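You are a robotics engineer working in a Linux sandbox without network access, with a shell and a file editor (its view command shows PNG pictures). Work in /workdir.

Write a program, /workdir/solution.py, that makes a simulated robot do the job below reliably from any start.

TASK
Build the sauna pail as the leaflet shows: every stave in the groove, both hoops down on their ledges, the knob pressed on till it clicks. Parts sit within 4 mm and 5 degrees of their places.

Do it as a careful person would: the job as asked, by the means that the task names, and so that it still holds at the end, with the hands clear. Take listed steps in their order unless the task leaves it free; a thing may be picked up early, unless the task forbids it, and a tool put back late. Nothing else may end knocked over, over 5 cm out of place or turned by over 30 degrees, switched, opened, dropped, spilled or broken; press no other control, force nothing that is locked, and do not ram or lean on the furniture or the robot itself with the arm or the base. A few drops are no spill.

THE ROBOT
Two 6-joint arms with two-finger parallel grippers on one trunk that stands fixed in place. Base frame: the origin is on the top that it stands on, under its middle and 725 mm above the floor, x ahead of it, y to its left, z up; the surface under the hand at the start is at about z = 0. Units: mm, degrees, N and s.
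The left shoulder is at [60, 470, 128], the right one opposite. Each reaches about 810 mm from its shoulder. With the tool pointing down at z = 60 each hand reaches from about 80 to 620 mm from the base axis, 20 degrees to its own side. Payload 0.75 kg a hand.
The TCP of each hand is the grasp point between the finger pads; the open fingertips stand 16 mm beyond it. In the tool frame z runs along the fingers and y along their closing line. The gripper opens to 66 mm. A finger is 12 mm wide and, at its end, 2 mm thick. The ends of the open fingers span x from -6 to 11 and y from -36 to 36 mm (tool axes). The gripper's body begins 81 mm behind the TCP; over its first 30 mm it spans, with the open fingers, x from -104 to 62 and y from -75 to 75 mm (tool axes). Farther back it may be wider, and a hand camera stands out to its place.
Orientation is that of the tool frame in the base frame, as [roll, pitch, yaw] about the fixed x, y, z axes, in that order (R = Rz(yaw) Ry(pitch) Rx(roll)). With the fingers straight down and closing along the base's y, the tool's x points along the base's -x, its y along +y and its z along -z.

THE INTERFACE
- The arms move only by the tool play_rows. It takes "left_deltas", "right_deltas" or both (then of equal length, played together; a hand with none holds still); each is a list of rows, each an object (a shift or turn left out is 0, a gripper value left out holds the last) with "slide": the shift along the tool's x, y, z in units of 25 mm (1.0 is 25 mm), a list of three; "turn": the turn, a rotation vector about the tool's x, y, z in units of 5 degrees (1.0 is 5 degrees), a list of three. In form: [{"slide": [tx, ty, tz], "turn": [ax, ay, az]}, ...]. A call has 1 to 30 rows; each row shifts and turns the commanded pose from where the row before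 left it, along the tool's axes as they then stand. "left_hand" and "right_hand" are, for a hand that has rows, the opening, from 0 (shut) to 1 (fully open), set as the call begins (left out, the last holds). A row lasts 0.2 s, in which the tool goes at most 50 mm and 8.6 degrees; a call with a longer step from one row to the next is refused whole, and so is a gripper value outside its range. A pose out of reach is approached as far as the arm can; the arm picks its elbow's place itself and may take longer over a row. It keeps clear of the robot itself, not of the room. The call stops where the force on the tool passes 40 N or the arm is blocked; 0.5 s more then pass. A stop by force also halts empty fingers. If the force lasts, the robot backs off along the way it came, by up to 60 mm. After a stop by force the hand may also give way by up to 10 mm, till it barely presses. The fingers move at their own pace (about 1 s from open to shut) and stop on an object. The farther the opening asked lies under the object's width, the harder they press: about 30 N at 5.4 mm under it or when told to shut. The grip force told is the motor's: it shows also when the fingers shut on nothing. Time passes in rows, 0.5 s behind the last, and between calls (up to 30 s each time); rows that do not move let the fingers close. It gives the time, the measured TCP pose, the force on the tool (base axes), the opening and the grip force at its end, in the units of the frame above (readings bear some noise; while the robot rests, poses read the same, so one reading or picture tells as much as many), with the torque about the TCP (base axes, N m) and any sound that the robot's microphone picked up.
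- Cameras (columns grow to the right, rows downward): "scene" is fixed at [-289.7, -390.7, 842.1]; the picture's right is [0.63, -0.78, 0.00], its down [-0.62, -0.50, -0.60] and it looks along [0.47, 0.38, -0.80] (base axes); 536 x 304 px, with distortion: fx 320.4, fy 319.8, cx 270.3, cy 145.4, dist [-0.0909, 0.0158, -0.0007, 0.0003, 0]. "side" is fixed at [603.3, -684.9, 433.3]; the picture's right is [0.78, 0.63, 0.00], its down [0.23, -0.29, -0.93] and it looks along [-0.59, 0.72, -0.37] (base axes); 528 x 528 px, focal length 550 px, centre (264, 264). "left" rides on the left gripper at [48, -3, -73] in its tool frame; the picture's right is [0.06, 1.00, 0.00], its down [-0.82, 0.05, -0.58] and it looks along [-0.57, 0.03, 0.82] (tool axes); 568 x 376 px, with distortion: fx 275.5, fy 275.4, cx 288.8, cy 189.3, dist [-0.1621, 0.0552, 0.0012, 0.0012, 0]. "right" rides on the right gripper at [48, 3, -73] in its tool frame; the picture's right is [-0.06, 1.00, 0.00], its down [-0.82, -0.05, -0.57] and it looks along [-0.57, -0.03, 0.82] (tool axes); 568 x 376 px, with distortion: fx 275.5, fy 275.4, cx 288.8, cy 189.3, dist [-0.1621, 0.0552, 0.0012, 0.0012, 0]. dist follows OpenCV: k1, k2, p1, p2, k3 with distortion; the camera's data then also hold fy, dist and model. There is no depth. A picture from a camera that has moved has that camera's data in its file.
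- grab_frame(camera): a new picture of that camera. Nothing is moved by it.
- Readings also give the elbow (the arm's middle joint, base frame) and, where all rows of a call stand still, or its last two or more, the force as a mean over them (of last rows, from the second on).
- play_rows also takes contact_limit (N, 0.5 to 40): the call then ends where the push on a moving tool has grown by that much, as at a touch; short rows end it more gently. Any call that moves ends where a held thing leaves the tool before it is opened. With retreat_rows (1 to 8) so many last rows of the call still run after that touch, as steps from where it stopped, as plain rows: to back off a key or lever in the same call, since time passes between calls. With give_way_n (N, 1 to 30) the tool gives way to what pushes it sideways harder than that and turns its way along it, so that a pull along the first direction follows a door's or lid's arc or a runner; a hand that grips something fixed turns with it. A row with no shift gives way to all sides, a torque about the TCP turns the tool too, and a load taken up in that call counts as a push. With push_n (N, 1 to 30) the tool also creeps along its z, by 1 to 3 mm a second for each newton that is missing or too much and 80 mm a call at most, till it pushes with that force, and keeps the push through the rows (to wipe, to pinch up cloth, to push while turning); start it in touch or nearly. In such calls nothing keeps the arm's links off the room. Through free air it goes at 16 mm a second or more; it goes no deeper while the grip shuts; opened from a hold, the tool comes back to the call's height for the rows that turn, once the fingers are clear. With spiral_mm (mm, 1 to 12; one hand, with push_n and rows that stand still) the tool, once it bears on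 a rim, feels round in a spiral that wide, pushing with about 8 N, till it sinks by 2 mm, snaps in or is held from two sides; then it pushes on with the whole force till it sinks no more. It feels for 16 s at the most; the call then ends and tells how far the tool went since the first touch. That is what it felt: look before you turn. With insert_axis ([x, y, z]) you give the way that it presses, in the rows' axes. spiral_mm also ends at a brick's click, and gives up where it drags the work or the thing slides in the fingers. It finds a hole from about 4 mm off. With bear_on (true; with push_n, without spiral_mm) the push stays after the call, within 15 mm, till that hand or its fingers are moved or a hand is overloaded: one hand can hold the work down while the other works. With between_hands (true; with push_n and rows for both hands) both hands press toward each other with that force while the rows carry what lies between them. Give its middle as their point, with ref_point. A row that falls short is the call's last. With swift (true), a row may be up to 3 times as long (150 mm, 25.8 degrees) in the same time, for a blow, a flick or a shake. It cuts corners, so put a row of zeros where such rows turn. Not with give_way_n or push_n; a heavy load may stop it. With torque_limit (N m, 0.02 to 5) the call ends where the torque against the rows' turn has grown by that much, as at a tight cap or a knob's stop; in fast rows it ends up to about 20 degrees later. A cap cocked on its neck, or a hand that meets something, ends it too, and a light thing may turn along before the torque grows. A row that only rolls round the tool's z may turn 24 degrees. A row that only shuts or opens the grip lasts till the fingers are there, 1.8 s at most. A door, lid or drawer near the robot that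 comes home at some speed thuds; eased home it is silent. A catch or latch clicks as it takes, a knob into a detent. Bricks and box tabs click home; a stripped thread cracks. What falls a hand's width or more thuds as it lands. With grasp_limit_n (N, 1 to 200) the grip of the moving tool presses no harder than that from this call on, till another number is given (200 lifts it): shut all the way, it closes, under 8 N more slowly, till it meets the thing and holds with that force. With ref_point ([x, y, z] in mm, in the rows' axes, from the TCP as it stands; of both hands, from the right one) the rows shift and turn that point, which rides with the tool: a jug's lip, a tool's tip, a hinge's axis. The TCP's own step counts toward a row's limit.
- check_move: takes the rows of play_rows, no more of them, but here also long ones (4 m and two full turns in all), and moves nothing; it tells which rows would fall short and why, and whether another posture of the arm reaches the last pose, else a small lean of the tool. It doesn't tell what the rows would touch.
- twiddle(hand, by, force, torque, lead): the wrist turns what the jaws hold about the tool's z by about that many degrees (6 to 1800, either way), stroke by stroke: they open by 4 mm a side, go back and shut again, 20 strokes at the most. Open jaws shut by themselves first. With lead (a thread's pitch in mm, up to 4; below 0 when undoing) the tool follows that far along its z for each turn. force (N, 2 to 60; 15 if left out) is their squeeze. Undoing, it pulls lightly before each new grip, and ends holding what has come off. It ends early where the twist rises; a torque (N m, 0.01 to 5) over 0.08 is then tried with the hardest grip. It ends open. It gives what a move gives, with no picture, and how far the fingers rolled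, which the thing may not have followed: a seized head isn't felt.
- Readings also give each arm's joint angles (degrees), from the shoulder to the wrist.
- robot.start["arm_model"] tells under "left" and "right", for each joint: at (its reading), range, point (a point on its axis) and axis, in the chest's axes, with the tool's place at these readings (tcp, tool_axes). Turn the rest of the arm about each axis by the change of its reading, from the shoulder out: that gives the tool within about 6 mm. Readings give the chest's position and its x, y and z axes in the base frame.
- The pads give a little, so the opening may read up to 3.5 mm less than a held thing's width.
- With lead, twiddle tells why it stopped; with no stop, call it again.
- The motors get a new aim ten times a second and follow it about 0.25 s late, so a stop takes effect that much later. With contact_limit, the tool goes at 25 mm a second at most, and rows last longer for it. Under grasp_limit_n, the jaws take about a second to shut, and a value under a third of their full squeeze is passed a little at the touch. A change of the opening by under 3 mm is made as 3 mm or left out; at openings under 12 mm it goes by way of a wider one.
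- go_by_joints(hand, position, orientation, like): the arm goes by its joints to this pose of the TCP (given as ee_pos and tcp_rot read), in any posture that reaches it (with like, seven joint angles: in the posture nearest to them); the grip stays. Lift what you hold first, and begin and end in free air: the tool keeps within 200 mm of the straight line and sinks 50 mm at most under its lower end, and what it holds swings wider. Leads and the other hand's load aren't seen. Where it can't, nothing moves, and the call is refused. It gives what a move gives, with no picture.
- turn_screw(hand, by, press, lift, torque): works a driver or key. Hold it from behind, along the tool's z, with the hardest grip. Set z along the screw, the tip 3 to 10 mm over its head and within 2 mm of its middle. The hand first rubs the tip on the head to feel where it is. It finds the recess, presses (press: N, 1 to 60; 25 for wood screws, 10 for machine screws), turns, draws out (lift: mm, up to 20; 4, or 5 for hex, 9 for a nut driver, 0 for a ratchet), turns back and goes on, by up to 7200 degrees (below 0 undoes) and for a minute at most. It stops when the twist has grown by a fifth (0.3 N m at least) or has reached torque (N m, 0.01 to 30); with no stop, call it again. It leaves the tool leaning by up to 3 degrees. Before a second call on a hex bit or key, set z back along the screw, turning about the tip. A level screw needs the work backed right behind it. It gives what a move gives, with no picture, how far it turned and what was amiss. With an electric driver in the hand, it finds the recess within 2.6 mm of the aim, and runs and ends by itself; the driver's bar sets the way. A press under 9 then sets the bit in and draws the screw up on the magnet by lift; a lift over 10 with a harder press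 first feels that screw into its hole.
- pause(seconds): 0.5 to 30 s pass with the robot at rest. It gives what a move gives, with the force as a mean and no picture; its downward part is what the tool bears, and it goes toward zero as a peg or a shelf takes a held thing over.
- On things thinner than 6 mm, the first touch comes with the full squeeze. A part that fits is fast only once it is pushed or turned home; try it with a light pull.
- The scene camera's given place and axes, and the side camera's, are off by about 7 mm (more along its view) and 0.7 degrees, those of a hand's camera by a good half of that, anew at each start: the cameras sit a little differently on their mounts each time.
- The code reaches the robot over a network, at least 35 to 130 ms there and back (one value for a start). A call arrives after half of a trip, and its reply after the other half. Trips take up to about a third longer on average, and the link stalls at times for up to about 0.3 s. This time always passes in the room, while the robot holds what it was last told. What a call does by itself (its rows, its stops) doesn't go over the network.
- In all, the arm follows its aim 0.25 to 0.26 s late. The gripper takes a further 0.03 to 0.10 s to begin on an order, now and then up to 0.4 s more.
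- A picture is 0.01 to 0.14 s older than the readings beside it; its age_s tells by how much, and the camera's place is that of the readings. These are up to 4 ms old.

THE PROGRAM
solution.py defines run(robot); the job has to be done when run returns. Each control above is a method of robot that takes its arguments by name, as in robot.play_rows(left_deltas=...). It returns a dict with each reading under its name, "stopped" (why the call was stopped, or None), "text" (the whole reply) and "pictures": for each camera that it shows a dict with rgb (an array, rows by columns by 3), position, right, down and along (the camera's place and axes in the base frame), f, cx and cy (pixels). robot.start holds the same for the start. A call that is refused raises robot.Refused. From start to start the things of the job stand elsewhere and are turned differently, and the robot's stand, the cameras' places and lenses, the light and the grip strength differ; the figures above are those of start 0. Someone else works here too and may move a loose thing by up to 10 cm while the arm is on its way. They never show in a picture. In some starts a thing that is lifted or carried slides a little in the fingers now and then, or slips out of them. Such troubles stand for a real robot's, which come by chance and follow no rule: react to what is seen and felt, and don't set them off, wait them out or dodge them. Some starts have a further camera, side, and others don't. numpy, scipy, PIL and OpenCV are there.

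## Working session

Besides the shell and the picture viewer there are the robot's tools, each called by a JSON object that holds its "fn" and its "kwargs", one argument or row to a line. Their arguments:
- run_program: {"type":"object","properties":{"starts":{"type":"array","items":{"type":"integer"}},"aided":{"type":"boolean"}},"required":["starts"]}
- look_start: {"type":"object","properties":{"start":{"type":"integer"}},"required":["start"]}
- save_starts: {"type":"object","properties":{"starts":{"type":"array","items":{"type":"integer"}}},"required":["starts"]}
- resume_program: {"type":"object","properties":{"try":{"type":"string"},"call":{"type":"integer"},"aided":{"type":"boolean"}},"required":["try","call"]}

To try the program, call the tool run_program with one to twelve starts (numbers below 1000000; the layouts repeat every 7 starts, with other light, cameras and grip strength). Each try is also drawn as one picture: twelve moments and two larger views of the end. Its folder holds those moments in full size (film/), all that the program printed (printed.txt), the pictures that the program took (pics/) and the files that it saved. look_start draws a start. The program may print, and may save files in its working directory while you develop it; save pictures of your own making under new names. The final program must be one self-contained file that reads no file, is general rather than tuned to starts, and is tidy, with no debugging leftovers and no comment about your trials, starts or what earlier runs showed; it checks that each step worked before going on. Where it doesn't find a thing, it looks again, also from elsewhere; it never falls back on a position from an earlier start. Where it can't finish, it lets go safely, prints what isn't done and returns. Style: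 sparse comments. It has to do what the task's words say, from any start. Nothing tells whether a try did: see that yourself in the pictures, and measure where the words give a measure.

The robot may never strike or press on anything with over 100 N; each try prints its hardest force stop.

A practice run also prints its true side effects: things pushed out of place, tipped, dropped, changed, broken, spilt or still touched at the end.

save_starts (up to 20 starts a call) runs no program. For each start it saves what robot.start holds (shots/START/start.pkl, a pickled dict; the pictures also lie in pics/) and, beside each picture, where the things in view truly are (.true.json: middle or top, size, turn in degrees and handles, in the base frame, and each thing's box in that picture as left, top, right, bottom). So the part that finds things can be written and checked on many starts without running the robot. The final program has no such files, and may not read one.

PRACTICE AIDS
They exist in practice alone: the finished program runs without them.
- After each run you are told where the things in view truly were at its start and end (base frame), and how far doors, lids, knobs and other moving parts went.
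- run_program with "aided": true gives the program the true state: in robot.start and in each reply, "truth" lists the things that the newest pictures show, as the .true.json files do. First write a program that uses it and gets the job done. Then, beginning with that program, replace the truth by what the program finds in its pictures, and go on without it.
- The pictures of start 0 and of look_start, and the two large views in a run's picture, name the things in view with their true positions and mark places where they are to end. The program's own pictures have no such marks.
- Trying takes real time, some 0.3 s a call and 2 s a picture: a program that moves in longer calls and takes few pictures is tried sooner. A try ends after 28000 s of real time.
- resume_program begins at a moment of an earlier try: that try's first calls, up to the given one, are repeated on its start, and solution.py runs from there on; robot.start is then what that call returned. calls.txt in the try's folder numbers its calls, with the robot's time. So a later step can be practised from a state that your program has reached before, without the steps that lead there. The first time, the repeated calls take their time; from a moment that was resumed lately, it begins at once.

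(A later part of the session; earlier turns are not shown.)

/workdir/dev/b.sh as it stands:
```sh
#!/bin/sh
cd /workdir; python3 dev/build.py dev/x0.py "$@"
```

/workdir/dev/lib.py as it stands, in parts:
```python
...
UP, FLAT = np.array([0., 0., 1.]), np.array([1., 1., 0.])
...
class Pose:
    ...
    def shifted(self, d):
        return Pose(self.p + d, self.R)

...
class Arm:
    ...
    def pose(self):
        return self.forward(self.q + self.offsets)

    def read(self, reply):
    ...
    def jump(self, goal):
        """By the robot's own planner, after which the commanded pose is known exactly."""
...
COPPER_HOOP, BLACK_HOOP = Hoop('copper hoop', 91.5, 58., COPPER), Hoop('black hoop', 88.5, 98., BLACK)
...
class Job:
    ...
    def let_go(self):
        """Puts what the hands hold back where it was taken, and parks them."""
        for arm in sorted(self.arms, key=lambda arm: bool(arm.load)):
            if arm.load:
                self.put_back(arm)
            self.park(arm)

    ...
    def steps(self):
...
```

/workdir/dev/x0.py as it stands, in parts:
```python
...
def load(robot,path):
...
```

```bash
cd /workdir/dev; cat > x7.py <<'E'


def run(robot):
    global JOB
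    J=JOB=load(robot,'/workdir/runs/037_start29/state_step4.pkl')
    r=robot.pause(seconds=.5)
    for a in J.arms:
        a.read(r); a.command=a.reading; a.jump(a.pose.shifted(10*UP))
    J.carried.add(COPPER_HOOP)
    try:
        for name,step in J.steps()[4:]: step()
    except Trouble as t: print('STOP',t)
    J.let_go()
E
./b.sh dev/x7.py; sed -n 440,452p ../runs/037_start29/calls.txt | cut -c1-150
```

```text
440 755.2 s play_rows
441 755.2 s grab_frame
442 758.8 s play_rows
443 758.8 s grab_frame
444 761.4 s play_rows
445 761.4 s grab_frame
446 763.9 s play_rows
447 764.1 s grab_frame
448 766.8 s play_rows
449 766.8 s grab_frame
450 768.3 s play_rows
451 770.6 s play_rows
```

{"fn": "resume_program", "kwargs": {
  "try": "037_start29",
  "call": 444,
  "aided": true
}}

```text
start 29: the program ran to its end; ended at 1001 s after 132 calls; force stops 3, the hardest at 54 N; side effects: none; picture: runs/038_start29/film.png
truly, at the start (base frame, mm): pail bottom middle [207.0, -26.0, 16.0], turned -95.0 degrees; handle stave middle [319.0, 233.0, 111.0], turned -106.0 degrees; stave middle [306.0, 185.0, 76.0], turned -106.0 degrees; stave middle [292.0, 137.0, 76.0], turned -106.0 degrees; stave middle [261.0, 249.0, 76.0], turned -106.0 degrees; stave middle [248.0, 201.0, 76.0], turned -106.0 degrees; stave middle [234.0, 153.0, 76.0], turned -106.0 degrees; stave middle [323.0, -232.0, 76.0], turned -93.0 degrees; stave middle [321.0, -282.0, 76.0], turned -93.0 degrees; stave middle [319.0, -332.0, 76.0], turned -93.0 degrees; stave middle [263.0, -229.0, 76.0], turned -93.0 degrees; stave middle [261.0, -279.0, 76.0], turned -93.0 degrees; stave middle [259.0, -329.0, 76.0], turned -93.0 degrees; copper hoop middle [73.0, 193.0,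 9.0], turned -90.0 degrees; black hoop middle [71.0, -279.0, 9.0], turned -100.0 degrees; grip knob middle [67.0, -137.0, 14.0], turned -73.0 degrees
truly, at the end (base frame, mm): pail bottom middle [239.0, -14.0, 16.0], turned -74.0 degrees; handle stave middle [318.0, 10.0, 105.0], turned 17.0 degrees; stave middle [179.0, 43.0, 70.0], turned 137.0 degrees; stave middle [159.0, 5.0, 70.0], turned 166.0 degrees; stave middle [215.0, 65.0, 70.0], turned 106.0 degrees; stave middle [259.0, 67.0, 70.0], turned 77.0 degrees; stave middle [296.0, 47.0, 70.0], turned 47.0 degrees; stave middle [320.0, -33.0, 70.0], turned -14.0 degrees; stave middle [300.0, -71.0, 70.0], turned -44.0 degrees; stave middle [263.0, -93.0, 70.0], turned -74.0 degrees; stave middle [220.0, -94.0, 70.0], turned -104.0 degrees; stave middle [182.0, -74.0, 70.0], turned -133.0 degrees; stave middle [160.0, -38.0, 70.0], turned -163.0 degrees; copper hoop middle [240.0, -14.0, 73.0], turned -89.0 degrees; black hoop middle [239.0, -15.0, 113.0], turned 171.0 degrees; grip knob middle [315.0, 9.0, 205.0], turned -152.0 degrees
```

```bash
cd /workdir/dev; ./b.sh; python3 rep.py 038
```

```text
# 038_start29 | 
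   0 drags | hoop s2 e-1.8 on.81 on.86 z64 t0 | hoop s-0 W0.62/124 e-6.4 on.93 on.92 z102 t1 | knob d6 snap
```

{"fn": "run_program", "kwargs": {
  "starts": [22,27,31,32,33,34,35,36,37,38,39,40],
  "aided": true
}}

```text
start 22: the program ran to its end; ended at 975 s after 564 calls; force stops 0; side effects: none; picture: runs/039_start22/film.png
truly, at the start (base frame, mm): pail bottom middle [207.0, -26.0, 16.0], turned -95.0 degrees; handle stave middle [319.0, 233.0, 111.0], turned -106.0 degrees; stave middle [306.0, 185.0, 76.0], turned -106.0 degrees; stave middle [292.0, 137.0, 76.0], turned -106.0 degrees; stave middle [261.0, 249.0, 76.0], turned -106.0 degrees; stave middle [248.0, 201.0, 76.0], turned -106.0 degrees; stave middle [234.0, 153.0, 76.0], turned -106.0 degrees; stave middle [323.0, -232.0, 76.0], turned -93.0 degrees; stave middle [321.0, -282.0, 76.0], turned -93.0 degrees; stave middle [319.0, -332.0, 76.0], turned -93.0 degrees; stave middle [263.0, -229.0, 76.0], turned -93.0 degrees; stave middle [261.0, -279.0, 76.0], turned -93.0 degrees; stave middle [259.0, -329.0, 76.0], turned -93.0 degrees; copper hoop middle [73.0, 193.0, 9.0], turned -90.0 degrees; black hoop middle [71.0, -279.0, 9.0], turned -100.0 degrees; grip knob middle [67.0, -137.0, 14.0], turned -73.0 degrees
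truly, at the end (base frame, mm): pail bottom middle [243.0, -16.0, 16.0], turned -74.0 degrees; handle stave middle [324.0, 5.0, 105.0], turned 16.0 degrees; stave middle [184.0, 43.0, 70.0], turned 135.0 degrees; stave middle [162.0, 3.0, 70.0], turned 166.0 degrees; stave middle [222.0, 64.0, 70.0], turned 105.0 degrees; stave middle [265.0, 64.0, 70.0], turned 76.0 degrees; stave middle [303.0, 42.0, 70.0], turned 46.0 degrees; stave middle [323.0, -38.0, 70.0], turned -14.0 degrees; stave middle [302.0, -75.0, 70.0], turned -44.0 degrees; stave middle [266.0, -96.0, 70.0], turned -74.0 degrees; stave middle [223.0, -97.0, 70.0], turned -104.0 degrees; stave middle [186.0, -76.0, 70.0], turned -134.0 degrees; stave middle [163.0, -40.0, 70.0], turned -164.0 degrees; copper hoop middle [243.0, -16.0, 73.0], turned -2.0 degrees; black hoop middle [243.0, -16.0, 113.0], turned 172.0 degrees; grip knob middle [320.0, 4.0, 205.0], turned -150.0 degrees
Trying again, as the black hoop slipped out of the right hand.
The pail is built.

start 27: the program ran to its end; ended at 1022 s after 568 calls; force stops 0; side effects: none; picture: runs/039_start27/film.png
truly, at the start (base frame, mm): pail bottom middle [162.0, -15.0, 16.0], turned -88.0 degrees; handle stave middle [264.0, 226.0, 111.0], turned -95.0 degrees; stave middle [260.0, 176.0, 76.0], turned -95.0 degrees; stave middle [256.0, 126.0, 76.0], turned -95.0 degrees; stave middle [204.0, 231.0, 76.0], turned -95.0 degrees; stave middle [200.0, 181.0, 76.0], turned -95.0 degrees; stave middle [196.0, 131.0, 76.0], turned -95.0 degrees; stave middle [238.0, -197.0, 76.0], turned -91.0 degrees; stave middle [238.0, -247.0, 76.0], turned -91.0 degrees; stave middle [237.0, -297.0, 76.0], turned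 -91.0 degrees; stave middle [178.0, -197.0, 76.0], turned -91.0 degrees; stave middle [178.0, -247.0, 76.0], turned -91.0 degrees; stave middle [177.0, -297.0, 76.0], turned -91.0 degrees; copper hoop middle [23.0, 238.0, 9.0], turned -97.0 degrees; black hoop middle [23.0, -262.0, 9.0], turned -93.0 degrees; grip knob middle [30.0, -118.0, 14.0], turned -83.0 degrees
truly, at the end (base frame, mm): pail bottom middle [230.0, -27.0, 16.0], turned -73.0 degrees; handle stave middle [310.0, -4.0, 105.0], turned 17.0 degrees; stave middle [169.0, 29.0, 70.0], turned 136.0 degrees; stave middle [149.0, -8.0, 70.0], turned 166.0 degrees; stave middle [206.0, 52.0, 70.0], turned 107.0 degrees; stave middle [249.0, 53.0, 70.0], turned 77.0 degrees; stave middle [288.0, 32.0, 70.0], turned 46.0 degrees; stave middle [254.0, -106.0, 70.0], turned -74.0 degrees; stave middle [290.0, -84.0, 70.0], turned -44.0 degrees; stave middle [310.0, -47.0, 70.0], turned -13.0 degrees; stave middle [151.0, -51.0, 70.0], turned -164.0 degrees; stave middle [173.0, -88.0, 70.0], turned -134.0 degrees; stave middle [211.0, -108.0, 70.0], turned -103.0 degrees; copper hoop middle [230.0, -28.0, 73.0], turned -47.0 degrees; black hoop middle [230.0, -28.0, 113.0], turned -149.0 degrees; grip knob middle [306.0, -5.0, 205.0], turned -178.0 degrees
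Trying again, as the black hoop slipped out of the right hand.
The pail is built.

start 31: the program ran to its end; ended at 906 s after 524 calls; force stops 0; side effects: none; picture: runs/039_start31/film.png
truly, at the start (base frame, mm): pail bottom middle [203.0, -39.0, 16.0], turned -99.0 degrees; handle stave middle [320.0, 242.0, 111.0], turned -91.0 degrees; stave middle [320.0, 192.0, 76.0], turned -91.0 degrees; stave middle [319.0, 142.0, 76.0], turned -91.0 degrees; stave middle [260.0, 243.0, 76.0], turned -91.0 degrees; stave middle [260.0, 193.0, 76.0], turned -91.0 degrees; stave middle [259.0, 143.0, 76.0], turned -91.0 degrees; stave middle [310.0, -261.0, 76.0], turned -107.0 degrees; stave middle [296.0, -309.0, 76.0], turned -107.0 degrees; stave middle [282.0, -357.0, 76.0], turned -107.0 degrees; stave middle [253.0, -244.0, 76.0], turned -107.0 degrees; stave middle [238.0, -292.0, 76.0], turned -107.0 degrees; stave middle [224.0, -340.0, 76.0], turned -107.0 degrees; copper hoop middle [82.0, 199.0, 9.0], turned -104.0 degrees; black hoop middle [62.0, -266.0, 9.0], turned -90.0 degrees; grip knob middle [-1.0, -117.0, 14.0], turned -90.0 degrees
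truly, at the end (base frame, mm): pail bottom middle [241.0, -13.0, 16.0], turned -73.0 degrees; handle stave middle [320.0, 12.0, 105.0], turned 17.0 degrees; stave middle [180.0, 44.0, 70.0], turned 137.0 degrees; stave middle [160.0, 7.0, 70.0], turned 167.0 degrees; stave middle [217.0, 67.0, 70.0], turned 107.0 degrees; stave middle [260.0, 68.0, 70.0], turned 77.0 degrees; stave middle [298.0, 48.0, 70.0], turned 47.0 degrees; stave middle [321.0, -32.0, 70.0], turned -13.0 degrees; stave middle [301.0, -69.0, 70.0], turned -43.0 degrees; stave middle [265.0, -92.0, 70.0], turned -73.0 degrees; stave middle [222.0, -94.0, 70.0], turned -103.0 degrees; stave middle [185.0, -74.0, 70.0], turned -133.0 degrees; stave middle [162.0, -38.0, 70.0], turned -162.0 degrees; copper hoop middle [241.0, -13.0, 73.0], turned -16.0 degrees; black hoop middle [241.0, -13.0, 113.0], turned -178.0 degrees; grip knob middle [316.0, 11.0, 205.0], turned 160.0 degrees
Trying again, as the black hoop is not where it was.
The pail is built.

start 32: the program ran to its end; ended at 866 s after 512 calls; force stops 0; side effects: none; picture: runs/039_start32/film.png
truly, at the start (base frame, mm): pail bottom middle [219.0, -53.0, 16.0], turned -90.0 degrees; handle stave middle [301.0, 198.0, 111.0], turned -95.0 degrees; stave middle [297.0, 148.0, 76.0], turned -95.0 degrees; stave middle [293.0, 98.0, 76.0], turned -95.0 degrees; stave middle [241.0, 203.0, 76.0], turned -95.0 degrees; stave middle [237.0, 153.0, 76.0], turned -95.0 degrees; stave middle [233.0, 103.0, 76.0], turned -95.0 degrees; stave middle [300.0, -250.0, 76.0], turned -88.0 degrees; stave middle [302.0, -300.0, 76.0], turned -88.0 degrees; stave middle [304.0, -350.0, 76.0], turned -88.0 degrees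; stave middle [240.0, -252.0, 76.0], turned -88.0 degrees; stave middle [242.0, -302.0, 76.0], turned -88.0 degrees; stave middle [244.0, -352.0, 76.0], turned -88.0 degrees; copper hoop middle [85.0, 207.0, 9.0], turned -94.0 degrees; black hoop middle [86.0, -271.0, 9.0], turned -91.0 degrees; grip knob middle [5.0, -121.0, 14.0], turned -112.0 degrees
truly, at the end (base frame, mm): pail bottom middle [233.0, -49.0, 16.0], turned -76.0 degrees; handle stave middle [314.0, -29.0, 105.0], turned 14.0 degrees; stave middle [176.0, 10.0, 70.0], turned 134.0 degrees; stave middle [154.0, -26.0, 70.0], turned 164.0 degrees; stave middle [213.0, 31.0, 70.0], turned 104.0 degrees; stave middle [256.0, 30.0, 70.0], turned 74.0 degrees; stave middle [293.0, 8.0, 70.0], turned 44.0 degrees; stave middle [254.0, -129.0, 70.0], turned -76.0 degrees; stave middle [291.0, -109.0, 70.0], turned -47.0 degrees; stave middle [313.0, -72.0, 70.0], turned -16.0 degrees; stave middle [153.0, -69.0, 70.0], turned -166.0 degrees; stave middle [174.0, -106.0, 70.0], turned -136.0 degrees; stave middle [211.0, -129.0, 70.0], turned -106.0 degrees; copper hoop middle [234.0, -49.0, 73.0], turned -5.0 degrees; black hoop middle [234.0, -50.0, 113.0], turned 177.0 degrees; grip knob middle [310.0, -30.0, 205.0], turned 152.0 degrees
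The pail is built.

start 33: the program ran to its end; ended at 888 s after 524 calls; force stops 0; side effects: none; picture: runs/039_start33/film.png
truly, at the start (base frame, mm): pail bottom middle [212.0, -37.0, 16.0], turned -86.0 degrees; handle stave middle [311.0, 251.0, 111.0], turned -105.0 degrees; stave middle [298.0, 202.0, 76.0], turned -105.0 degrees; stave middle [285.0, 154.0, 76.0], turned -105.0 degrees; stave middle [253.0, 266.0, 76.0], turned -105.0 degrees; stave middle [240.0, 218.0, 76.0], turned -105.0 degrees; stave middle [227.0, 170.0, 76.0], turned -105.0 degrees; stave middle [288.0, -264.0, 76.0], turned -91.0 degrees; stave middle [287.0, -314.0, 76.0], turned -91.0 degrees; stave middle [286.0, -364.0, 76.0], turned -91.0 degrees; stave middle [228.0, -262.0, 76.0], turned -91.0 degrees; stave middle [227.0, -312.0, 76.0], turned -91.0 degrees; stave middle [226.0, -362.0, 76.0], turned -91.0 degrees; copper hoop middle [72.0, 201.0, 9.0], turned -92.0 degrees; black hoop middle [71.0, -277.0, 9.0], turned -93.0 degrees; grip knob middle [3.0, -134.0, 14.0], turned -85.0 degrees
truly, at the end (base frame, mm): pail bottom middle [233.0, -11.0, 16.0], turned -74.0 degrees; handle stave middle [313.0, 13.0, 105.0], turned 16.0 degrees; stave middle [153.0, 9.0, 70.0], turned 166.0 degrees; stave middle [174.0, 46.0, 70.0], turned 136.0 degrees; stave middle [210.0, 69.0, 70.0], turned 106.0 degrees; stave middle [253.0, 70.0, 70.0], turned 77.0 degrees; stave middle [291.0, 49.0, 70.0], turned 46.0 degrees; stave middle [314.0, -30.0, 70.0], turned -14.0 degrees; stave middle [294.0, -68.0, 70.0], turned -44.0 degrees; stave middle [257.0, -91.0, 70.0], turned -74.0 degrees; stave middle [214.0, -90.0, 70.0], turned -104.0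 degrees; stave middle [175.0, -71.0, 70.0], turned -134.0 degrees; stave middle [153.0, -33.0, 70.0], turned -164.0 degrees; copper hoop middle [234.0, -12.0, 73.0], turned -5.0 degrees; black hoop middle [233.0, -11.0, 113.0], turned 175.0 degrees; grip knob middle [310.0, 12.0, 205.0], turned 173.0 degrees
The pail is built.

start 34: the program ran to its end; ended at 909 s after 520 calls; force stops 0; side effects: none; picture: runs/039_start34/film.png
truly, at the start (base frame, mm): pail bottom middle [162.0, -15.0, 16.0], turned -88.0 degrees; handle stave middle [264.0, 226.0, 111.0], turned -95.0 degrees; stave middle [260.0, 176.0, 76.0], turned -95.0 degrees; stave middle [256.0, 126.0, 76.0], turned -95.0 degrees; stave middle [204.0, 231.0, 76.0], turned -95.0 degrees; stave middle [200.0, 181.0, 76.0], turned -95.0 degrees; stave middle [196.0, 131.0, 76.0], turned -95.0 degrees; stave middle [238.0, -197.0, 76.0], turned -91.0 degrees; stave middle [238.0, -247.0, 76.0], turned -91.0 degrees; stave middle [237.0, -297.0, 76.0], turned -91.0 degrees; stave middle [178.0, -197.0, 76.0], turned -91.0 degrees; stave middle [178.0, -247.0, 76.0], turned -91.0 degrees; stave middle [177.0, -297.0, 76.0], turned -91.0 degrees; copper hoop middle [23.0, 238.0, 9.0], turned -97.0 degrees; black hoop middle [23.0, -262.0, 9.0], turned -93.0 degrees; grip knob middle [30.0, -118.0, 14.0], turned -83.0 degrees
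truly, at the end (base frame, mm): pail bottom middle [227.0, -27.0, 16.0], turned -75.0 degrees; handle stave middle [307.0, -6.0, 105.0], turned 15.0 degrees; stave middle [168.0, 31.0, 70.0], turned 135.0 degrees; stave middle [147.0, -7.0, 70.0], turned 165.0 degrees; stave middle [206.0, 53.0, 70.0], turned 105.0 degrees; stave middle [249.0, 53.0, 70.0], turned 75.0 degrees; stave middle [287.0, 31.0, 70.0], turned 45.0 degrees; stave middle [250.0, -108.0, 70.0], turned -75.0 degrees; stave middle [287.0, -86.0, 70.0], turned -45.0 degrees; stave middle [308.0, -49.0, 70.0], turned -15.0 degrees; stave middle [147.0, -49.0, 70.0], turned -165.0 degrees; stave middle [169.0, -87.0, 70.0], turned -134.0 degrees; stave middle [207.0, -107.0, 70.0], turned -105.0 degrees; copper hoop middle [227.0, -28.0, 73.0], turned -47.0 degrees; black hoop middle [228.0, -28.0, 113.0], turned 178.0 degrees; grip knob middle [303.0, -7.0, 205.0], turned -171.0 degrees
The pail is built.

start 35: the program ran to its end; ended at 905 s after 536 calls; force stops 0; side effects: none; picture: runs/039_start35/film.png
truly, at the start (base frame, mm): pail bottom middle [186.0, 13.0, 16.0], turned -77.0 degrees; handle stave middle [258.0, 278.0, 111.0], turned -101.0 degrees; stave middle [249.0, 229.0, 76.0], turned -101.0 degrees; stave middle [239.0, 180.0, 76.0], turned -101.0 degrees; stave middle [199.0, 289.0, 76.0], turned -101.0 degrees; stave middle [190.0, 240.0, 76.0], turned -101.0 degrees; stave middle [180.0, 191.0, 76.0], turned -101.0 degrees; stave middle [247.0, -223.0, 76.0], turned -97.0 degrees; stave middle [241.0, -272.0, 76.0], turned -97.0 degrees; stave middle [235.0, -322.0, 76.0], turned -97.0 degrees; stave middle [188.0, -215.0, 76.0], turned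 -97.0 degrees; stave middle [182.0, -265.0, 76.0], turned -97.0 degrees; stave middle [175.0, -314.0, 76.0], turned -97.0 degrees; copper hoop middle [38.0, 254.0, 9.0], turned -89.0 degrees; black hoop middle [23.0, -251.0, 9.0], turned -84.0 degrees; grip knob middle [18.0, -95.0, 14.0], turned -94.0 degrees
truly, at the end (base frame, mm): pail bottom middle [242.0, -4.0, 16.0], turned -73.0 degrees; handle stave middle [321.0, 20.0, 105.0], turned 17.0 degrees; stave middle [182.0, 53.0, 70.0], turned 136.0 degrees; stave middle [161.0, 16.0, 70.0], turned 166.0 degrees; stave middle [218.0, 75.0, 70.0], turned 107.0 degrees; stave middle [261.0, 77.0, 70.0], turned 77.0 degrees; stave middle [299.0, 57.0, 70.0], turned 47.0 degrees; stave middle [323.0, -23.0, 70.0], turned -14.0 degrees; stave middle [302.0, -61.0, 70.0], turned -44.0 degrees; stave middle [265.0, -83.0, 70.0], turned -73.0 degrees; stave middle [222.0, -83.0, 70.0], turned -103.0 degrees; stave middle [184.0, -63.0, 70.0], turned -133.0 degrees; stave middle [162.0, -27.0, 70.0], turned -164.0 degrees; copper hoop middle [242.0, -5.0, 73.0], turned -8.0 degrees; black hoop middle [242.0, -4.0, 113.0], turned -135.0 degrees; grip knob middle [318.0, 19.0, 205.0], turned 168.0 degrees
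Trying again, as the right hand met something on its way down.
The pail is built.

start 36: the program ran to its end; ended at 879 s after 525 calls; force stops 0; side effects: none; picture: runs/039_start36/film.png
truly, at the start (base frame, mm): pail bottom middle [207.0, -26.0, 16.0], turned -95.0 degrees; handle stave middle [319.0, 233.0, 111.0], turned -106.0 degrees; stave middle [306.0, 185.0, 76.0], turned -106.0 degrees; stave middle [292.0, 137.0, 76.0], turned -106.0 degrees; stave middle [261.0, 249.0, 76.0], turned -106.0 degrees; stave middle [248.0, 201.0, 76.0], turned -106.0 degrees; stave middle [234.0, 153.0, 76.0], turned -106.0 degrees; stave middle [323.0, -232.0, 76.0], turned -93.0 degrees; stave middle [321.0, -282.0, 76.0], turned -93.0 degrees; stave middle [319.0, -332.0, 76.0], turned -93.0 degrees; stave middle [264.0, -229.0, 76.0], turned -93.0 degrees; stave middle [261.0, -279.0, 76.0], turned -93.0 degrees; stave middle [259.0, -329.0, 76.0], turned -93.0 degrees; copper hoop middle [73.0, 193.0, 9.0], turned -90.0 degrees; black hoop middle [71.0, -279.0, 9.0], turned -100.0 degrees; grip knob middle [67.0, -137.0, 14.0], turned -73.0 degrees
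truly, at the end (base frame, mm): pail bottom middle [240.0, -16.0, 16.0], turned -74.0 degrees; handle stave middle [319.0, 7.0, 105.0], turned 17.0 degrees; stave middle [180.0, 42.0, 70.0], turned 136.0 degrees; stave middle [159.0, 3.0, 70.0], turned 166.0 degrees; stave middle [217.0, 64.0, 70.0], turned 106.0 degrees; stave middle [260.0, 64.0, 70.0], turned 76.0 degrees; stave middle [297.0, 44.0, 70.0], turned 46.0 degrees; stave middle [320.0, -36.0, 70.0], turned -13.0 degrees; stave middle [300.0, -73.0, 70.0], turned -43.0 degrees; stave middle [263.0, -96.0, 70.0], turned -74.0 degrees; stave middle [220.0, -97.0, 70.0], turned -104.0 degrees; stave middle [183.0, -76.0, 70.0], turned -134.0 degrees; stave middle [160.0, -40.0, 70.0], turned -164.0 degrees; copper hoop middle [239.0, -16.0, 73.0], turned -3.0 degrees; black hoop middle [239.0, -17.0, 113.0], turned 173.0 degrees; grip knob middle [316.0, 6.0, 205.0], turned -152.0 degrees
The pail is built.

start 37: the program ran to its end; ended at 908 s after 537 calls; force stops 0; side effects: none; picture: runs/039_start37/film.png
truly, at the start (base frame, mm): pail bottom middle [218.0, -51.0, 16.0], turned -94.0 degrees; handle stave middle [312.0, 208.0, 111.0], turned -97.0 degrees; stave middle [306.0, 159.0, 76.0], turned -97.0 degrees; stave middle [300.0, 109.0, 76.0], turned -97.0 degrees; stave middle [253.0, 216.0, 76.0], turned -97.0 degrees; stave middle [247.0, 166.0, 76.0], turned -97.0 degrees; stave middle [241.0, 116.0, 76.0], turned -97.0 degrees; stave middle [310.0, -255.0, 76.0], turned -99.0 degrees; stave middle [302.0, -304.0, 76.0], turned -99.0 degrees; stave middle [295.0, -354.0, 76.0], turned -99.0 degrees; stave middle [250.0, -246.0, 76.0], turned -99.0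 degrees; stave middle [243.0, -295.0, 76.0], turned -99.0 degrees; stave middle [235.0, -344.0, 76.0], turned -99.0 degrees; copper hoop middle [81.0, 200.0, 9.0], turned -100.0 degrees; black hoop middle [78.0, -279.0, 9.0], turned -80.0 degrees; grip knob middle [32.0, -126.0, 14.0], turned -89.0 degrees
truly, at the end (base frame, mm): pail bottom middle [232.0, -43.0, 16.0], turned -74.0 degrees; handle stave middle [312.0, -20.0, 105.0], turned 16.0 degrees; stave middle [171.0, 13.0, 70.0], turned 137.0 degrees; stave middle [151.0, -25.0, 70.0], turned 167.0 degrees; stave middle [207.0, 36.0, 70.0], turned 107.0 degrees; stave middle [251.0, 38.0, 70.0], turned 77.0 degrees; stave middle [290.0, 16.0, 70.0], turned 47.0 degrees; stave middle [313.0, -63.0, 70.0], turned -13.0 degrees; stave middle [292.0, -100.0, 70.0], turned -44.0 degrees; stave middle [256.0, -123.0, 70.0], turned -74.0 degrees; stave middle [213.0, -124.0, 70.0], turned -103.0 degrees; stave middle [175.0, -104.0, 70.0], turned -133.0 degrees; stave middle [153.0, -67.0, 70.0], turned -163.0 degrees; copper hoop middle [232.0, -43.0, 73.0], turned -9.0 degrees; black hoop middle [232.0, -44.0, 113.0], turned -171.0 degrees; grip knob middle [309.0, -21.0, 205.0], turned -176.0 degrees
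The pail is built.

start 38: the program ran to its end; ended at 859 s after 518 calls; force stops 0; side effects: none; picture: runs/039_start38/film.png
truly, at the start (base frame, mm): pail bottom middle [203.0, -39.0, 16.0], turned -99.0 degrees; handle stave middle [320.0, 242.0, 111.0], turned -91.0 degrees; stave middle [320.0, 192.0, 76.0], turned -91.0 degrees; stave middle [319.0, 142.0, 76.0], turned -91.0 degrees; stave middle [260.0, 243.0, 76.0], turned -91.0 degrees; stave middle [260.0, 193.0, 76.0], turned -91.0 degrees; stave middle [259.0, 143.0, 76.0], turned -91.0 degrees; stave middle [310.0, -261.0, 76.0], turned -107.0 degrees; stave middle [296.0, -309.0, 76.0], turned -107.0 degrees; stave middle [282.0, -357.0, 76.0], turned -107.0 degrees; stave middle [253.0, -244.0, 76.0], turned -107.0 degrees; stave middle [238.0, -292.0, 76.0], turned -107.0 degrees; stave middle [224.0, -340.0, 76.0], turned -107.0 degrees; copper hoop middle [82.0, 199.0, 9.0], turned -104.0 degrees; black hoop middle [62.0, -266.0, 9.0], turned -90.0 degrees; grip knob middle [-1.0, -117.0, 14.0], turned -90.0 degrees
truly, at the end (base frame, mm): pail bottom middle [240.0, -12.0, 16.0], turned -73.0 degrees; handle stave middle [320.0, 11.0, 105.0], turned 16.0 degrees; stave middle [180.0, 44.0, 70.0], turned 136.0 degrees; stave middle [160.0, 7.0, 70.0], turned 167.0 degrees; stave middle [216.0, 67.0, 70.0], turned 107.0 degrees; stave middle [259.0, 69.0, 70.0], turned 77.0 degrees; stave middle [298.0, 48.0, 70.0], turned 46.0 degrees; stave middle [321.0, -32.0, 70.0], turned -13.0 degrees; stave middle [301.0, -69.0, 70.0], turned -44.0 degrees; stave middle [264.0, -92.0, 70.0], turned -73.0 degrees; stave middle [221.0, -92.0, 70.0], turned -103.0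 degrees; stave middle [183.0, -72.0, 70.0], turned -133.0 degrees; stave middle [161.0, -35.0, 70.0], turned -163.0 degrees; copper hoop middle [241.0, -12.0, 73.0], turned -17.0 degrees; black hoop middle [241.0, -12.0, 113.0], turned -179.0 degrees; grip knob middle [317.0, 10.0, 205.0], turned 165.0 degrees
The pail is built.

start 39: the program ran to its end; ended at 879 s after 525 calls; force stops 0; side effects: none; picture: runs/039_start39/film.png
truly, at the start (base frame, mm): pail bottom middle [219.0, -53.0, 16.0], turned -90.0 degrees; handle stave middle [301.0, 198.0, 111.0], turned -95.0 degrees; stave middle [297.0, 148.0, 76.0], turned -95.0 degrees; stave middle [293.0, 98.0, 76.0], turned -95.0 degrees; stave middle [241.0, 203.0, 76.0], turned -95.0 degrees; stave middle [237.0, 153.0, 76.0], turned -95.0 degrees; stave middle [233.0, 103.0, 76.0], turned -95.0 degrees; stave middle [300.0, -250.0, 76.0], turned -88.0 degrees; stave middle [302.0, -300.0, 76.0], turned -88.0 degrees; stave middle [304.0, -350.0, 76.0], turned -88.0 degrees; stave middle [240.0, -252.0, 76.0], turned -88.0 degrees; stave middle [242.0, -302.0, 76.0], turned -88.0 degrees; stave middle [244.0, -352.0, 76.0], turned -88.0 degrees; copper hoop middle [85.0, 207.0, 9.0], turned -94.0 degrees; black hoop middle [86.0, -271.0, 9.0], turned -91.0 degrees; grip knob middle [5.0, -121.0, 14.0], turned -112.0 degrees
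truly, at the end (base frame, mm): pail bottom middle [235.0, -52.0, 16.0], turned -77.0 degrees; handle stave middle [316.0, -32.0, 105.0], turned 14.0 degrees; stave middle [178.0, 8.0, 70.0], turned 133.0 degrees; stave middle [156.0, -29.0, 70.0], turned 163.0 degrees; stave middle [216.0, 29.0, 70.0], turned 103.0 degrees; stave middle [259.0, 28.0, 70.0], turned 73.0 degrees; stave middle [295.0, 5.0, 70.0], turned 43.0 degrees; stave middle [254.0, -133.0, 70.0], turned -78.0 degrees; stave middle [292.0, -113.0, 70.0], turned -47.0 degrees; stave middle [314.0, -77.0, 70.0], turned -17.0 degrees; stave middle [155.0, -72.0, 70.0], turned -167.0 degrees; stave middle [175.0, -109.0, 70.0], turned -137.0 degrees; stave middle [211.0, -131.0, 70.0], turned -107.0 degrees; copper hoop middle [235.0, -52.0, 73.0], turned -6.0 degrees; black hoop middle [235.0, -52.0, 113.0], turned 180.0 degrees; grip knob middle [312.0, -33.0, 205.0], turned -168.0 degrees
Trying again, as the knob is not where it was.
The pail is built.

start 40: the program ran to its end; ended at 901 s after 547 calls; force stops 0; side effects: none; picture: runs/039_start40/film.png
truly, at the start (base frame, mm): pail bottom middle [212.0, -37.0, 16.0], turned -86.0 degrees; handle stave middle [311.0, 251.0, 111.0], turned -105.0 degrees; stave middle [298.0, 202.0, 76.0], turned -105.0 degrees; stave middle [285.0, 154.0, 76.0], turned -105.0 degrees; stave middle [253.0, 266.0, 76.0], turned -105.0 degrees; stave middle [240.0, 218.0, 76.0], turned -105.0 degrees; stave middle [227.0, 170.0, 76.0], turned -105.0 degrees; stave middle [288.0, -264.0, 76.0], turned -91.0 degrees; stave middle [287.0, -314.0, 76.0], turned -91.0 degrees; stave middle [286.0, -364.0, 76.0], turned -91.0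 degrees; stave middle [228.0, -262.0, 76.0], turned -91.0 degrees; stave middle [227.0, -312.0, 76.0], turned -91.0 degrees; stave middle [226.0, -362.0, 76.0], turned -91.0 degrees; copper hoop middle [72.0, 201.0, 9.0], turned -92.0 degrees; black hoop middle [71.0, -277.0, 9.0], turned -93.0 degrees; grip knob middle [3.0, -134.0, 14.0], turned -85.0 degrees
truly, at the end (base frame, mm): pail bottom middle [232.0, -9.0, 16.0], turned -74.0 degrees; handle stave middle [311.0, 14.0, 105.0], turned 16.0 degrees; stave middle [151.0, 11.0, 70.0], turned 166.0 degrees; stave middle [172.0, 48.0, 70.0], turned 136.0 degrees; stave middle [209.0, 71.0, 70.0], turned 106.0 degrees; stave middle [252.0, 71.0, 70.0], turned 76.0 degrees; stave middle [290.0, 51.0, 70.0], turned 46.0 degrees; stave middle [312.0, -29.0, 70.0], turned -13.0 degrees; stave middle [292.0, -66.0, 70.0], turned -45.0 degrees; stave middle [255.0, -88.0, 70.0], turned -74.0 degrees; stave middle [212.0, -88.0, 70.0], turned -104.0 degrees; stave middle [174.0, -68.0, 70.0], turned -134.0 degrees; stave middle [152.0, -32.0, 70.0], turned -164.0 degrees; copper hoop middle [232.0, -10.0, 73.0], turned -5.0 degrees; black hoop middle [232.0, -9.0, 113.0], turned 175.0 degrees; grip knob middle [307.0, 13.0, 205.0], turned 172.0 degrees
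The pail is built.
```

```bash
cd /workdir/dev; python3 rep.py 039 | cut -c1-700
```

```text
# 039_start22 | The pail is built.
   3 drags | 1:t12 [0.62 y3 z4] d20 [0.84 y4 z-6] | 7:t10 d0 | 8:t10 d0 | 9:t10 [0.56 y4 z-1] | hoop s-1 e-2.4 on.82 on.84 z64 t0 | hoop !left <the black hoop slipped out of the right hand> | hoop s1 e-5.3 on.88 on.88 z104 t1 | knob d6 snap
# 039_start27 | The pail is built.
   !! path beyond limits [ 63.    37.31  24.85  -0.03 116.07  62.89] [ 63.56  40.88  28.19  - ; 3 drags | hoop !lim s-0 e-2.5 on.73 on.94 z85 t13 | ease on.85 on.83 z64 t1 | hoop s-1 !left <the black hoop slipped out of the right hand> on.36 | hoop !lim !reach s1 e-5.5 on.94 on.84 z103 t1 | knob d7 snap
# 039_start31 | The pail is built.
   3 drags | hoop s1 e-1.1 on.77 on.90 z64 t0 | hoop N0.05 <the black hoop is not where it was> | hoop s0 e-3.5 on.89 on.87 z103 t1 | knob d6 snap
# 039_start32 | The pail is built.
   2 drags | 0:t14 [0.79 y4 z2] | 1:t12 d0 | 8:t10 P0.43/32 | hoop s-0 e-2.5 on.81 on.83 z64 t1 | hoop s-1 e-2.5 on.92 on.80 z102 t1 | knob d7 snap
# 039_start33 | The pail is built.
   2 drags | 5:t10 [0.51 y0 z0] | 8:t10 P0.51/39 | hoop s-3 e-1.7 on.67 on.88 z64 t0 | hoop s0 e-4.1 on.89 on.84 z103 t1 | knob d-2 d-2 d6 snap
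# 039_start34 | The pail is built.
   2 drags | 8:t10 d0 | hoop !lim s-0 e-4.9 on.79 on.88 z63 t0 | hoop s0 e-2.0 on.92 on.93 z102 t1 | knob d6 snap
# 039_start35 | The pail is built.
   TROUBLE the right hand met something on its way down ; 3 drags | 11:t12 d0 | 8:t10 P0.49/32 | hoop s1 e-0.9 on.73 on.79 z64 t0 | hoop !lim s-1 e-6.8 on.96 on.86 z103 t1 | knob d6 snap
# 039_start36 | The pail is built.
   2 drags | 9:t10 [0.76 y1 z5] | hoop s-1 e-3.2 on.76 on.74 z63 t1 | hoop s2 e1.2 e-3.6 on.92 on.91 z103 t1 | knob d6 snap
# 039_start37 | The pail is built.
   2 drags | 0:t14 !lim [0.75 y5 z4] [0.76 y-4 z-3] | 5:t26 [0.53 y1 z-0] | 6:t10 [0.74 y5 z6] [0.81 y-0 z-4] | 7:t10 P0.53/39 | 11:t12 P0.48/38 | 8:t10 P0.49/35 | hoop s1 e0.0 e0.1 e-0.5 e-0.4 on.67 on.85 z64 t0 | hoop s-1 e-4.0 on.90 on.81 z103 t1 | knob d6 snap
# 039_start38 | The pail is built.
   !! path beyond limits [ 63.08  36.84  24.65  -0.06 115.79  62.92] [ 63.63  40.83  29.11  - ; 3 drags | 8:t10 P0.48/32 | hoop s1 e-2.4 on.80 on.81 z64 t1 | hoop s0 e-4.5 on.96 on.86 z103 t1 | knob d6 snap
# 039_start39 | The pail is built.
   2 drags | 0:t14 [0.70 y-4 z1] d4 | 6:t10 [0.81 y-0 z4] [0.84 y-0 z-4] | 11:t12 [0.75 y2 z4] | 8:t10 P0.48/32 | hoop s-0 e-2.6 on.78 on.88 z64 t0 | hoop s-0 e-2.8 on.92 on.79 z103 t1 | knob N0.10 <the knob is not where it was> | knob d6 snap
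# 039_start40 | The pail is built.
   3 drags | 0:t10 d5 [0.69 y4 z0] | 3:t10 [0.82 y5 z-10] | 4:t4 [0.83 y1 z-16] | hoop s-1 e-1.8 on.92 on.75 z63 t0 | hoop s-0 e-7.4 on.95 on.79 z102 t1 | knob d5 snap
```

```bash
cd /workdir/runs; grep -B14 -A3 "slipped out" 039_start22/notes.txt | cut -c1-170; echo; grep -B14 -A3 "slipped out" 039_start27/notes.txt | cut -c1-170; echo; grep -B8 -A14 "met something" 039_start35/notes.txt | cut -c1-170; echo;  grep -A48 "== knob" 039_start33/notes.txt | grep -v "pic\|inch" | cut -c1-170
```

```text
saved step5 call 467
   scene 1092
scene hoop [  71.46 -280.37    9.  ] 0.37038207
   pic 1096 right call 470
   hoop black hoop 1.00 176 [  70.71 -284.27   -7.71]
== hoop (np.float64(0.0), 1, 0) 0.00 -90
   pic 1101 right call 472
   near 0.85 66 78 [-1.87  1.11 -0.94]
     inch [-0. -0. -9.] -> [-0.97  0.28  1.29] [ 0.4  -0.04  0.11]
     inch [-0. -0. -7.] -> [-0.56  0.64 -0.4 ] [0.46 0.06 0.31]
     inch [-0. -0. -4.] -> [-0.73 -0.    0.67] [0.45 0.1  0.38]
   tip [ 155.41 -283.16    3.67]
   width 2.20
   !! right ['stopped in row 12 (right hand): the held thing left the tool; the commanded pose is now the measured one']
   TROUBLE the black hoop slipped out of the right hand
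   scene 1123
scene hoop [  77.46 -278.37    9.  ] 0.38706422
   pic 1127 right call 484

scene hoop [  64.04 -267.25    9.  ] 0.31845403
   pic 1073 right call 462
   hoop black hoop 1.00 148 [  24.46 -265.27   -6.04]
== hoop (np.float64(0.4341142268245335), 1, 0) -0.00 -90
   pic 1078 right call 464
   near 1.00 82 82 [-0.8   0.63  0.68]
     inch [-0. -0. -9.] -> [-0.07  0.72  0.93] [0.29 0.11 0.29]
     inch [-0. -0. -7.] -> [-0.42  0.54 -0.08] [0.34 0.16 0.34]
     inch [-0. -0. -4.] -> [ 0.69  0.   -0.43] [0.16 0.22 0.47]
   tip [ 111.65 -264.64    2.57]
   width 2.30
   pic 1094 right call 471
   lifted 0.98 43 -0.93 [ 0.36 -0.21 -0.1 ]
   !! right ['stopped in row 4 (right hand): the held thing left the tool; the commanded pose is now the measured one']
   TROUBLE the black hoop slipped out of the right hand
   pic 1109 left call 478
   wall 0.84 216 [227.77 -27.58 134.49] [ 0.22 -0.26 17.65] +- [0.1  0.33 0.21]
   on pail 0.36 75 [  0.21  -0.62 119.78] tilt [-0.64  1.54] +- [0.44 0.71 0.67]

rack 0.6862352 0.87 246 [211.46 238.86  12.63] [   0.33   -0.15 -100.81]
   pic 116 right call 50
rack 0.6800908 0.87 212 [ 203.7  -265.43   12.25] [  0.1   -0.35 -97.29]
   pic 125 right call 54
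   pail 0.85 129 [178.34  15.1   32.22] [ 0.06  0.03 14.01] +- [0.14 0.2  0.25]
drag 61.54 0.99
     inch [-0. -0. -6.] -> [ 0.25 -0.31  0.52] [ 0.32 -0.12 -0.  ]
     inch [ -0.  -0. -14.] -> [ 1.49  2.07 12.93] [ 1.13 -0.55 -0.07]
   TROUBLE the right hand met something on its way down
   pic 148 right call 63
   pail 0.03 5 [180.83  17.94  31.91] [-0.   -0.01 26.39] +- [0.44 0.67 0.47]
   pic 157 right call 65
   pail 0.78 183 [180.22 -52.26  30.67] [-0.01 -0.01 14.16] +- [0.13 0.13 0.29]
   pic 167 right call 67
   pail 0.86 129 [179.02 -51.09  31.82] [-0.01 -0.03 14.91] +- [0.14 0.2  0.25]
drag 78.03 0.09
     inch [-0. -0. -6.] -> [ 0.05 -0.29  1.05] [-0.02 -0.03  0.1 ]
     inch [ -0.  -0. -14.] -> [ 0.43 -0.28  0.57] [-0.01 -0.11  0.1 ]
   width 3.20
   pic 192 right call 77
   pail 0.84 130 [233.92  -3.19  32.17] [ 0.02 -0.01 16.75] +- [0.14 0.19 0.24]
drag 5.18 1.75
saved step1 call 80

== knob 48 right -25.00 48.00 2.27
   near 0.88 99 [-1.15  0.45 -1.22] +- [0.25 0.14 0.15]
   width 29.50
   knob 0.59 45 [ 0.93 -1.49  1.49] [-1.46 -3.99  0.  ] +- [0.21 0.13 0.12]
   peg 0.71 67 [ 0.    1.65 -0.56] +- [0.41 0.32 0.38] rel [-0.84 -1.32 25.57]
   knob 0.57 44 [ 0.21 -0.19 -0.23] [-1.12 -1.55 -0.  ] +- [0.18 0.11 0.09]
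   peg 0.71 82 [ 0.62  2.18 -0.91] +- [0.37 0.28 0.27] rel [-0.07 -0.36 14.82]
   depth -2.09
   knob 0.61 47 [0.14 0.03 0.02] [-0.07 -0.88  0.  ] +- [0.19 0.11 0.09]
   peg 0.66 79 [ 0.02  1.69 -0.47] +- [0.34 0.28 0.25] rel [ 1.97 -0.96 12.04]
   depth -1.96
   knob 0.61 46 [ 0.15 -0.16 -0.07] [-0.36 -0.04 -0.  ] +- [0.19 0.11 0.09]
   peg 0.60 73 [ 0.61  1.75 -0.25] +- [0.4  0.31 0.27] rel [-0.19 -1.2  12.45]
   depth 6.33
saved peg call 505
   on peg 0.74 85 [ 0.56 -0.14  0.42]
     press [314.33  18.95 224.74] [0. 0. 0.] [  2.66 -10.6   15.11]
     press [314.44  18.49 224.59] [ 0.28 -1.12  1.72] [  2.65 -10.02  11.3 ]
     press [314.39  18.36 224.65] [ 0.22 -2.27  2.42] [ 2.69 -9.71  7.28]
     press [314.62  18.37 224.55] [-0.13 -3.43  4.15] [ 2.53 -9.42  3.48]
     press [314.53  18.05 224.51] [-0.44 -4.06  5.95] [ 2.54 -8.82 -0.44]
     press [314.76  18.52 224.52] [-1.27 -5.37  7.2 ] [ 2.29 -8.95 -4.47]
     press [314.79  18.13 224.59] [-1.31 -5.18  8.81] [ 2.19 -8.3  -8.5 ]
     press [315.18  18.21 224.3 ] [-1.66 -6.47 10.34] [  1.77  -8.04 -12.12]
     press [314.93  18.09 224.03] [-1.88 -7.42 11.62] [  1.86  -7.64 -15.83]
```

```bash
cd /workdir/runs; grep -A26 "on pail 0.36" 039_start27/notes.txt | grep -v "pic\|inch" | cut -c1-220; grep -B3 -A1 "beyond limits" 039_start3[457]/notes.txt | cut -c1-200; grep -l "slipped" */notes.txt
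```

```text
   on pail 0.36 75 [  0.21  -0.62 119.78] tilt [-0.64  1.54] +- [0.44 0.71 0.67]
   scene 1121
scene hoop [  74.04 -269.25    9.  ] 0.3573544
   hoop black hoop 1.00 149 [  35.72 -267.3    -5.73]
== hoop (np.float64(3.0), 1, 0) -30.00 -90
   !! path beyond limits [  70.74  -37.6   119.74   -2.21   61.62 -166.43] [ 83.19 -25.13 149.13  15.86  95.17  68.14]
   near 0.95 84 88 [-1.65  0.52  0.73]
   !! right ["right hand out of reach, approached as far as the arm can: row 1 (row 1: the arm would meet the robot's body; short by 3.0 mm and 0.0 degrees)"]
   tip [ 109.04 -309.1     6.42]
   width 2.10
   lifted 0.93 42 0.89 [0.75 0.24 0.16]
   wall 0.79 130 [227.13 -29.44 135.17] [ 0.69 -0.44 16.85] +- [0.21 0.31 0.6 ]
   wall 0.83 179 [227.72 -27.41 134.36] [ 0.28 -0.41 17.34] +- [0.14 0.32 0.26]
   hoop 0.89 160 [-1.92 14.78 44.46] tilt [ 0.09 -1.42 -0.06] slid -6.58 moved [ 0.52 -0.95 -2.26]
   hoop 0.74 153 [-0.96  2.88 14.39] tilt [ 0.16 -4.42 -0.32] slid -6.11 moved [0.07 0.33 2.  ]
039_start34/notes.txt-   pic 929 left call 399
039_start34/notes.txt-   hoop copper hoop 0.79 139 [ 18.48 237.35  -1.68]
039_start34/notes.txt-== hoop (np.float64(24.0), -1, 20) 40.00 90
039_start34/notes.txt:   !! path beyond limits [  69.38  -31.06  113.61   -2.71   71.86 -161.88] [ 88.77 -12.4  137.28  24.74  95.43  61.12]
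039_start34/notes.txt-   pic 984 left call 402
--
039_start35/notes.txt-   pic 1064 right call 452
039_start35/notes.txt-   hoop black hoop 1.00 164 [  14.36 -250.11   -6.59]
039_start35/notes.txt-== hoop (np.float64(24.0), 1, 20) -40.00 -90
039_start35/notes.txt:   !! path beyond limits [  68.71  -32.82  115.13   -5.16   72.12 -160.43] [ 89.72 -14.28 138.89  21.95  95.21  60.62]
039_start35/notes.txt-   pic 1071 right call 455
--
039_start37/notes.txt-     inch [-0. -0. -5.] -> [ 0.54 -0.52  0.14] [-0.02 -0.06  0.02]
039_start37/notes.txt-     inch [-0. -0. -5.] -> [-0.28  0.12  0.21] [0.03 0.   0.12]
039_start37/notes.txt-   width 7.40
039_start37/notes.txt:   !! path beyond limits [  42.61    9.88   55.67    2.73  102.87 -146.62] [  42.7    14.03   80.92    4.14  123.93 -143.49]
039_start37/notes.txt-   pic 177 left call 75
029_start1/notes.txt
035_start9/notes.txt
037_start29/notes.txt
039_start22/notes.txt
039_start27/notes.txt
```

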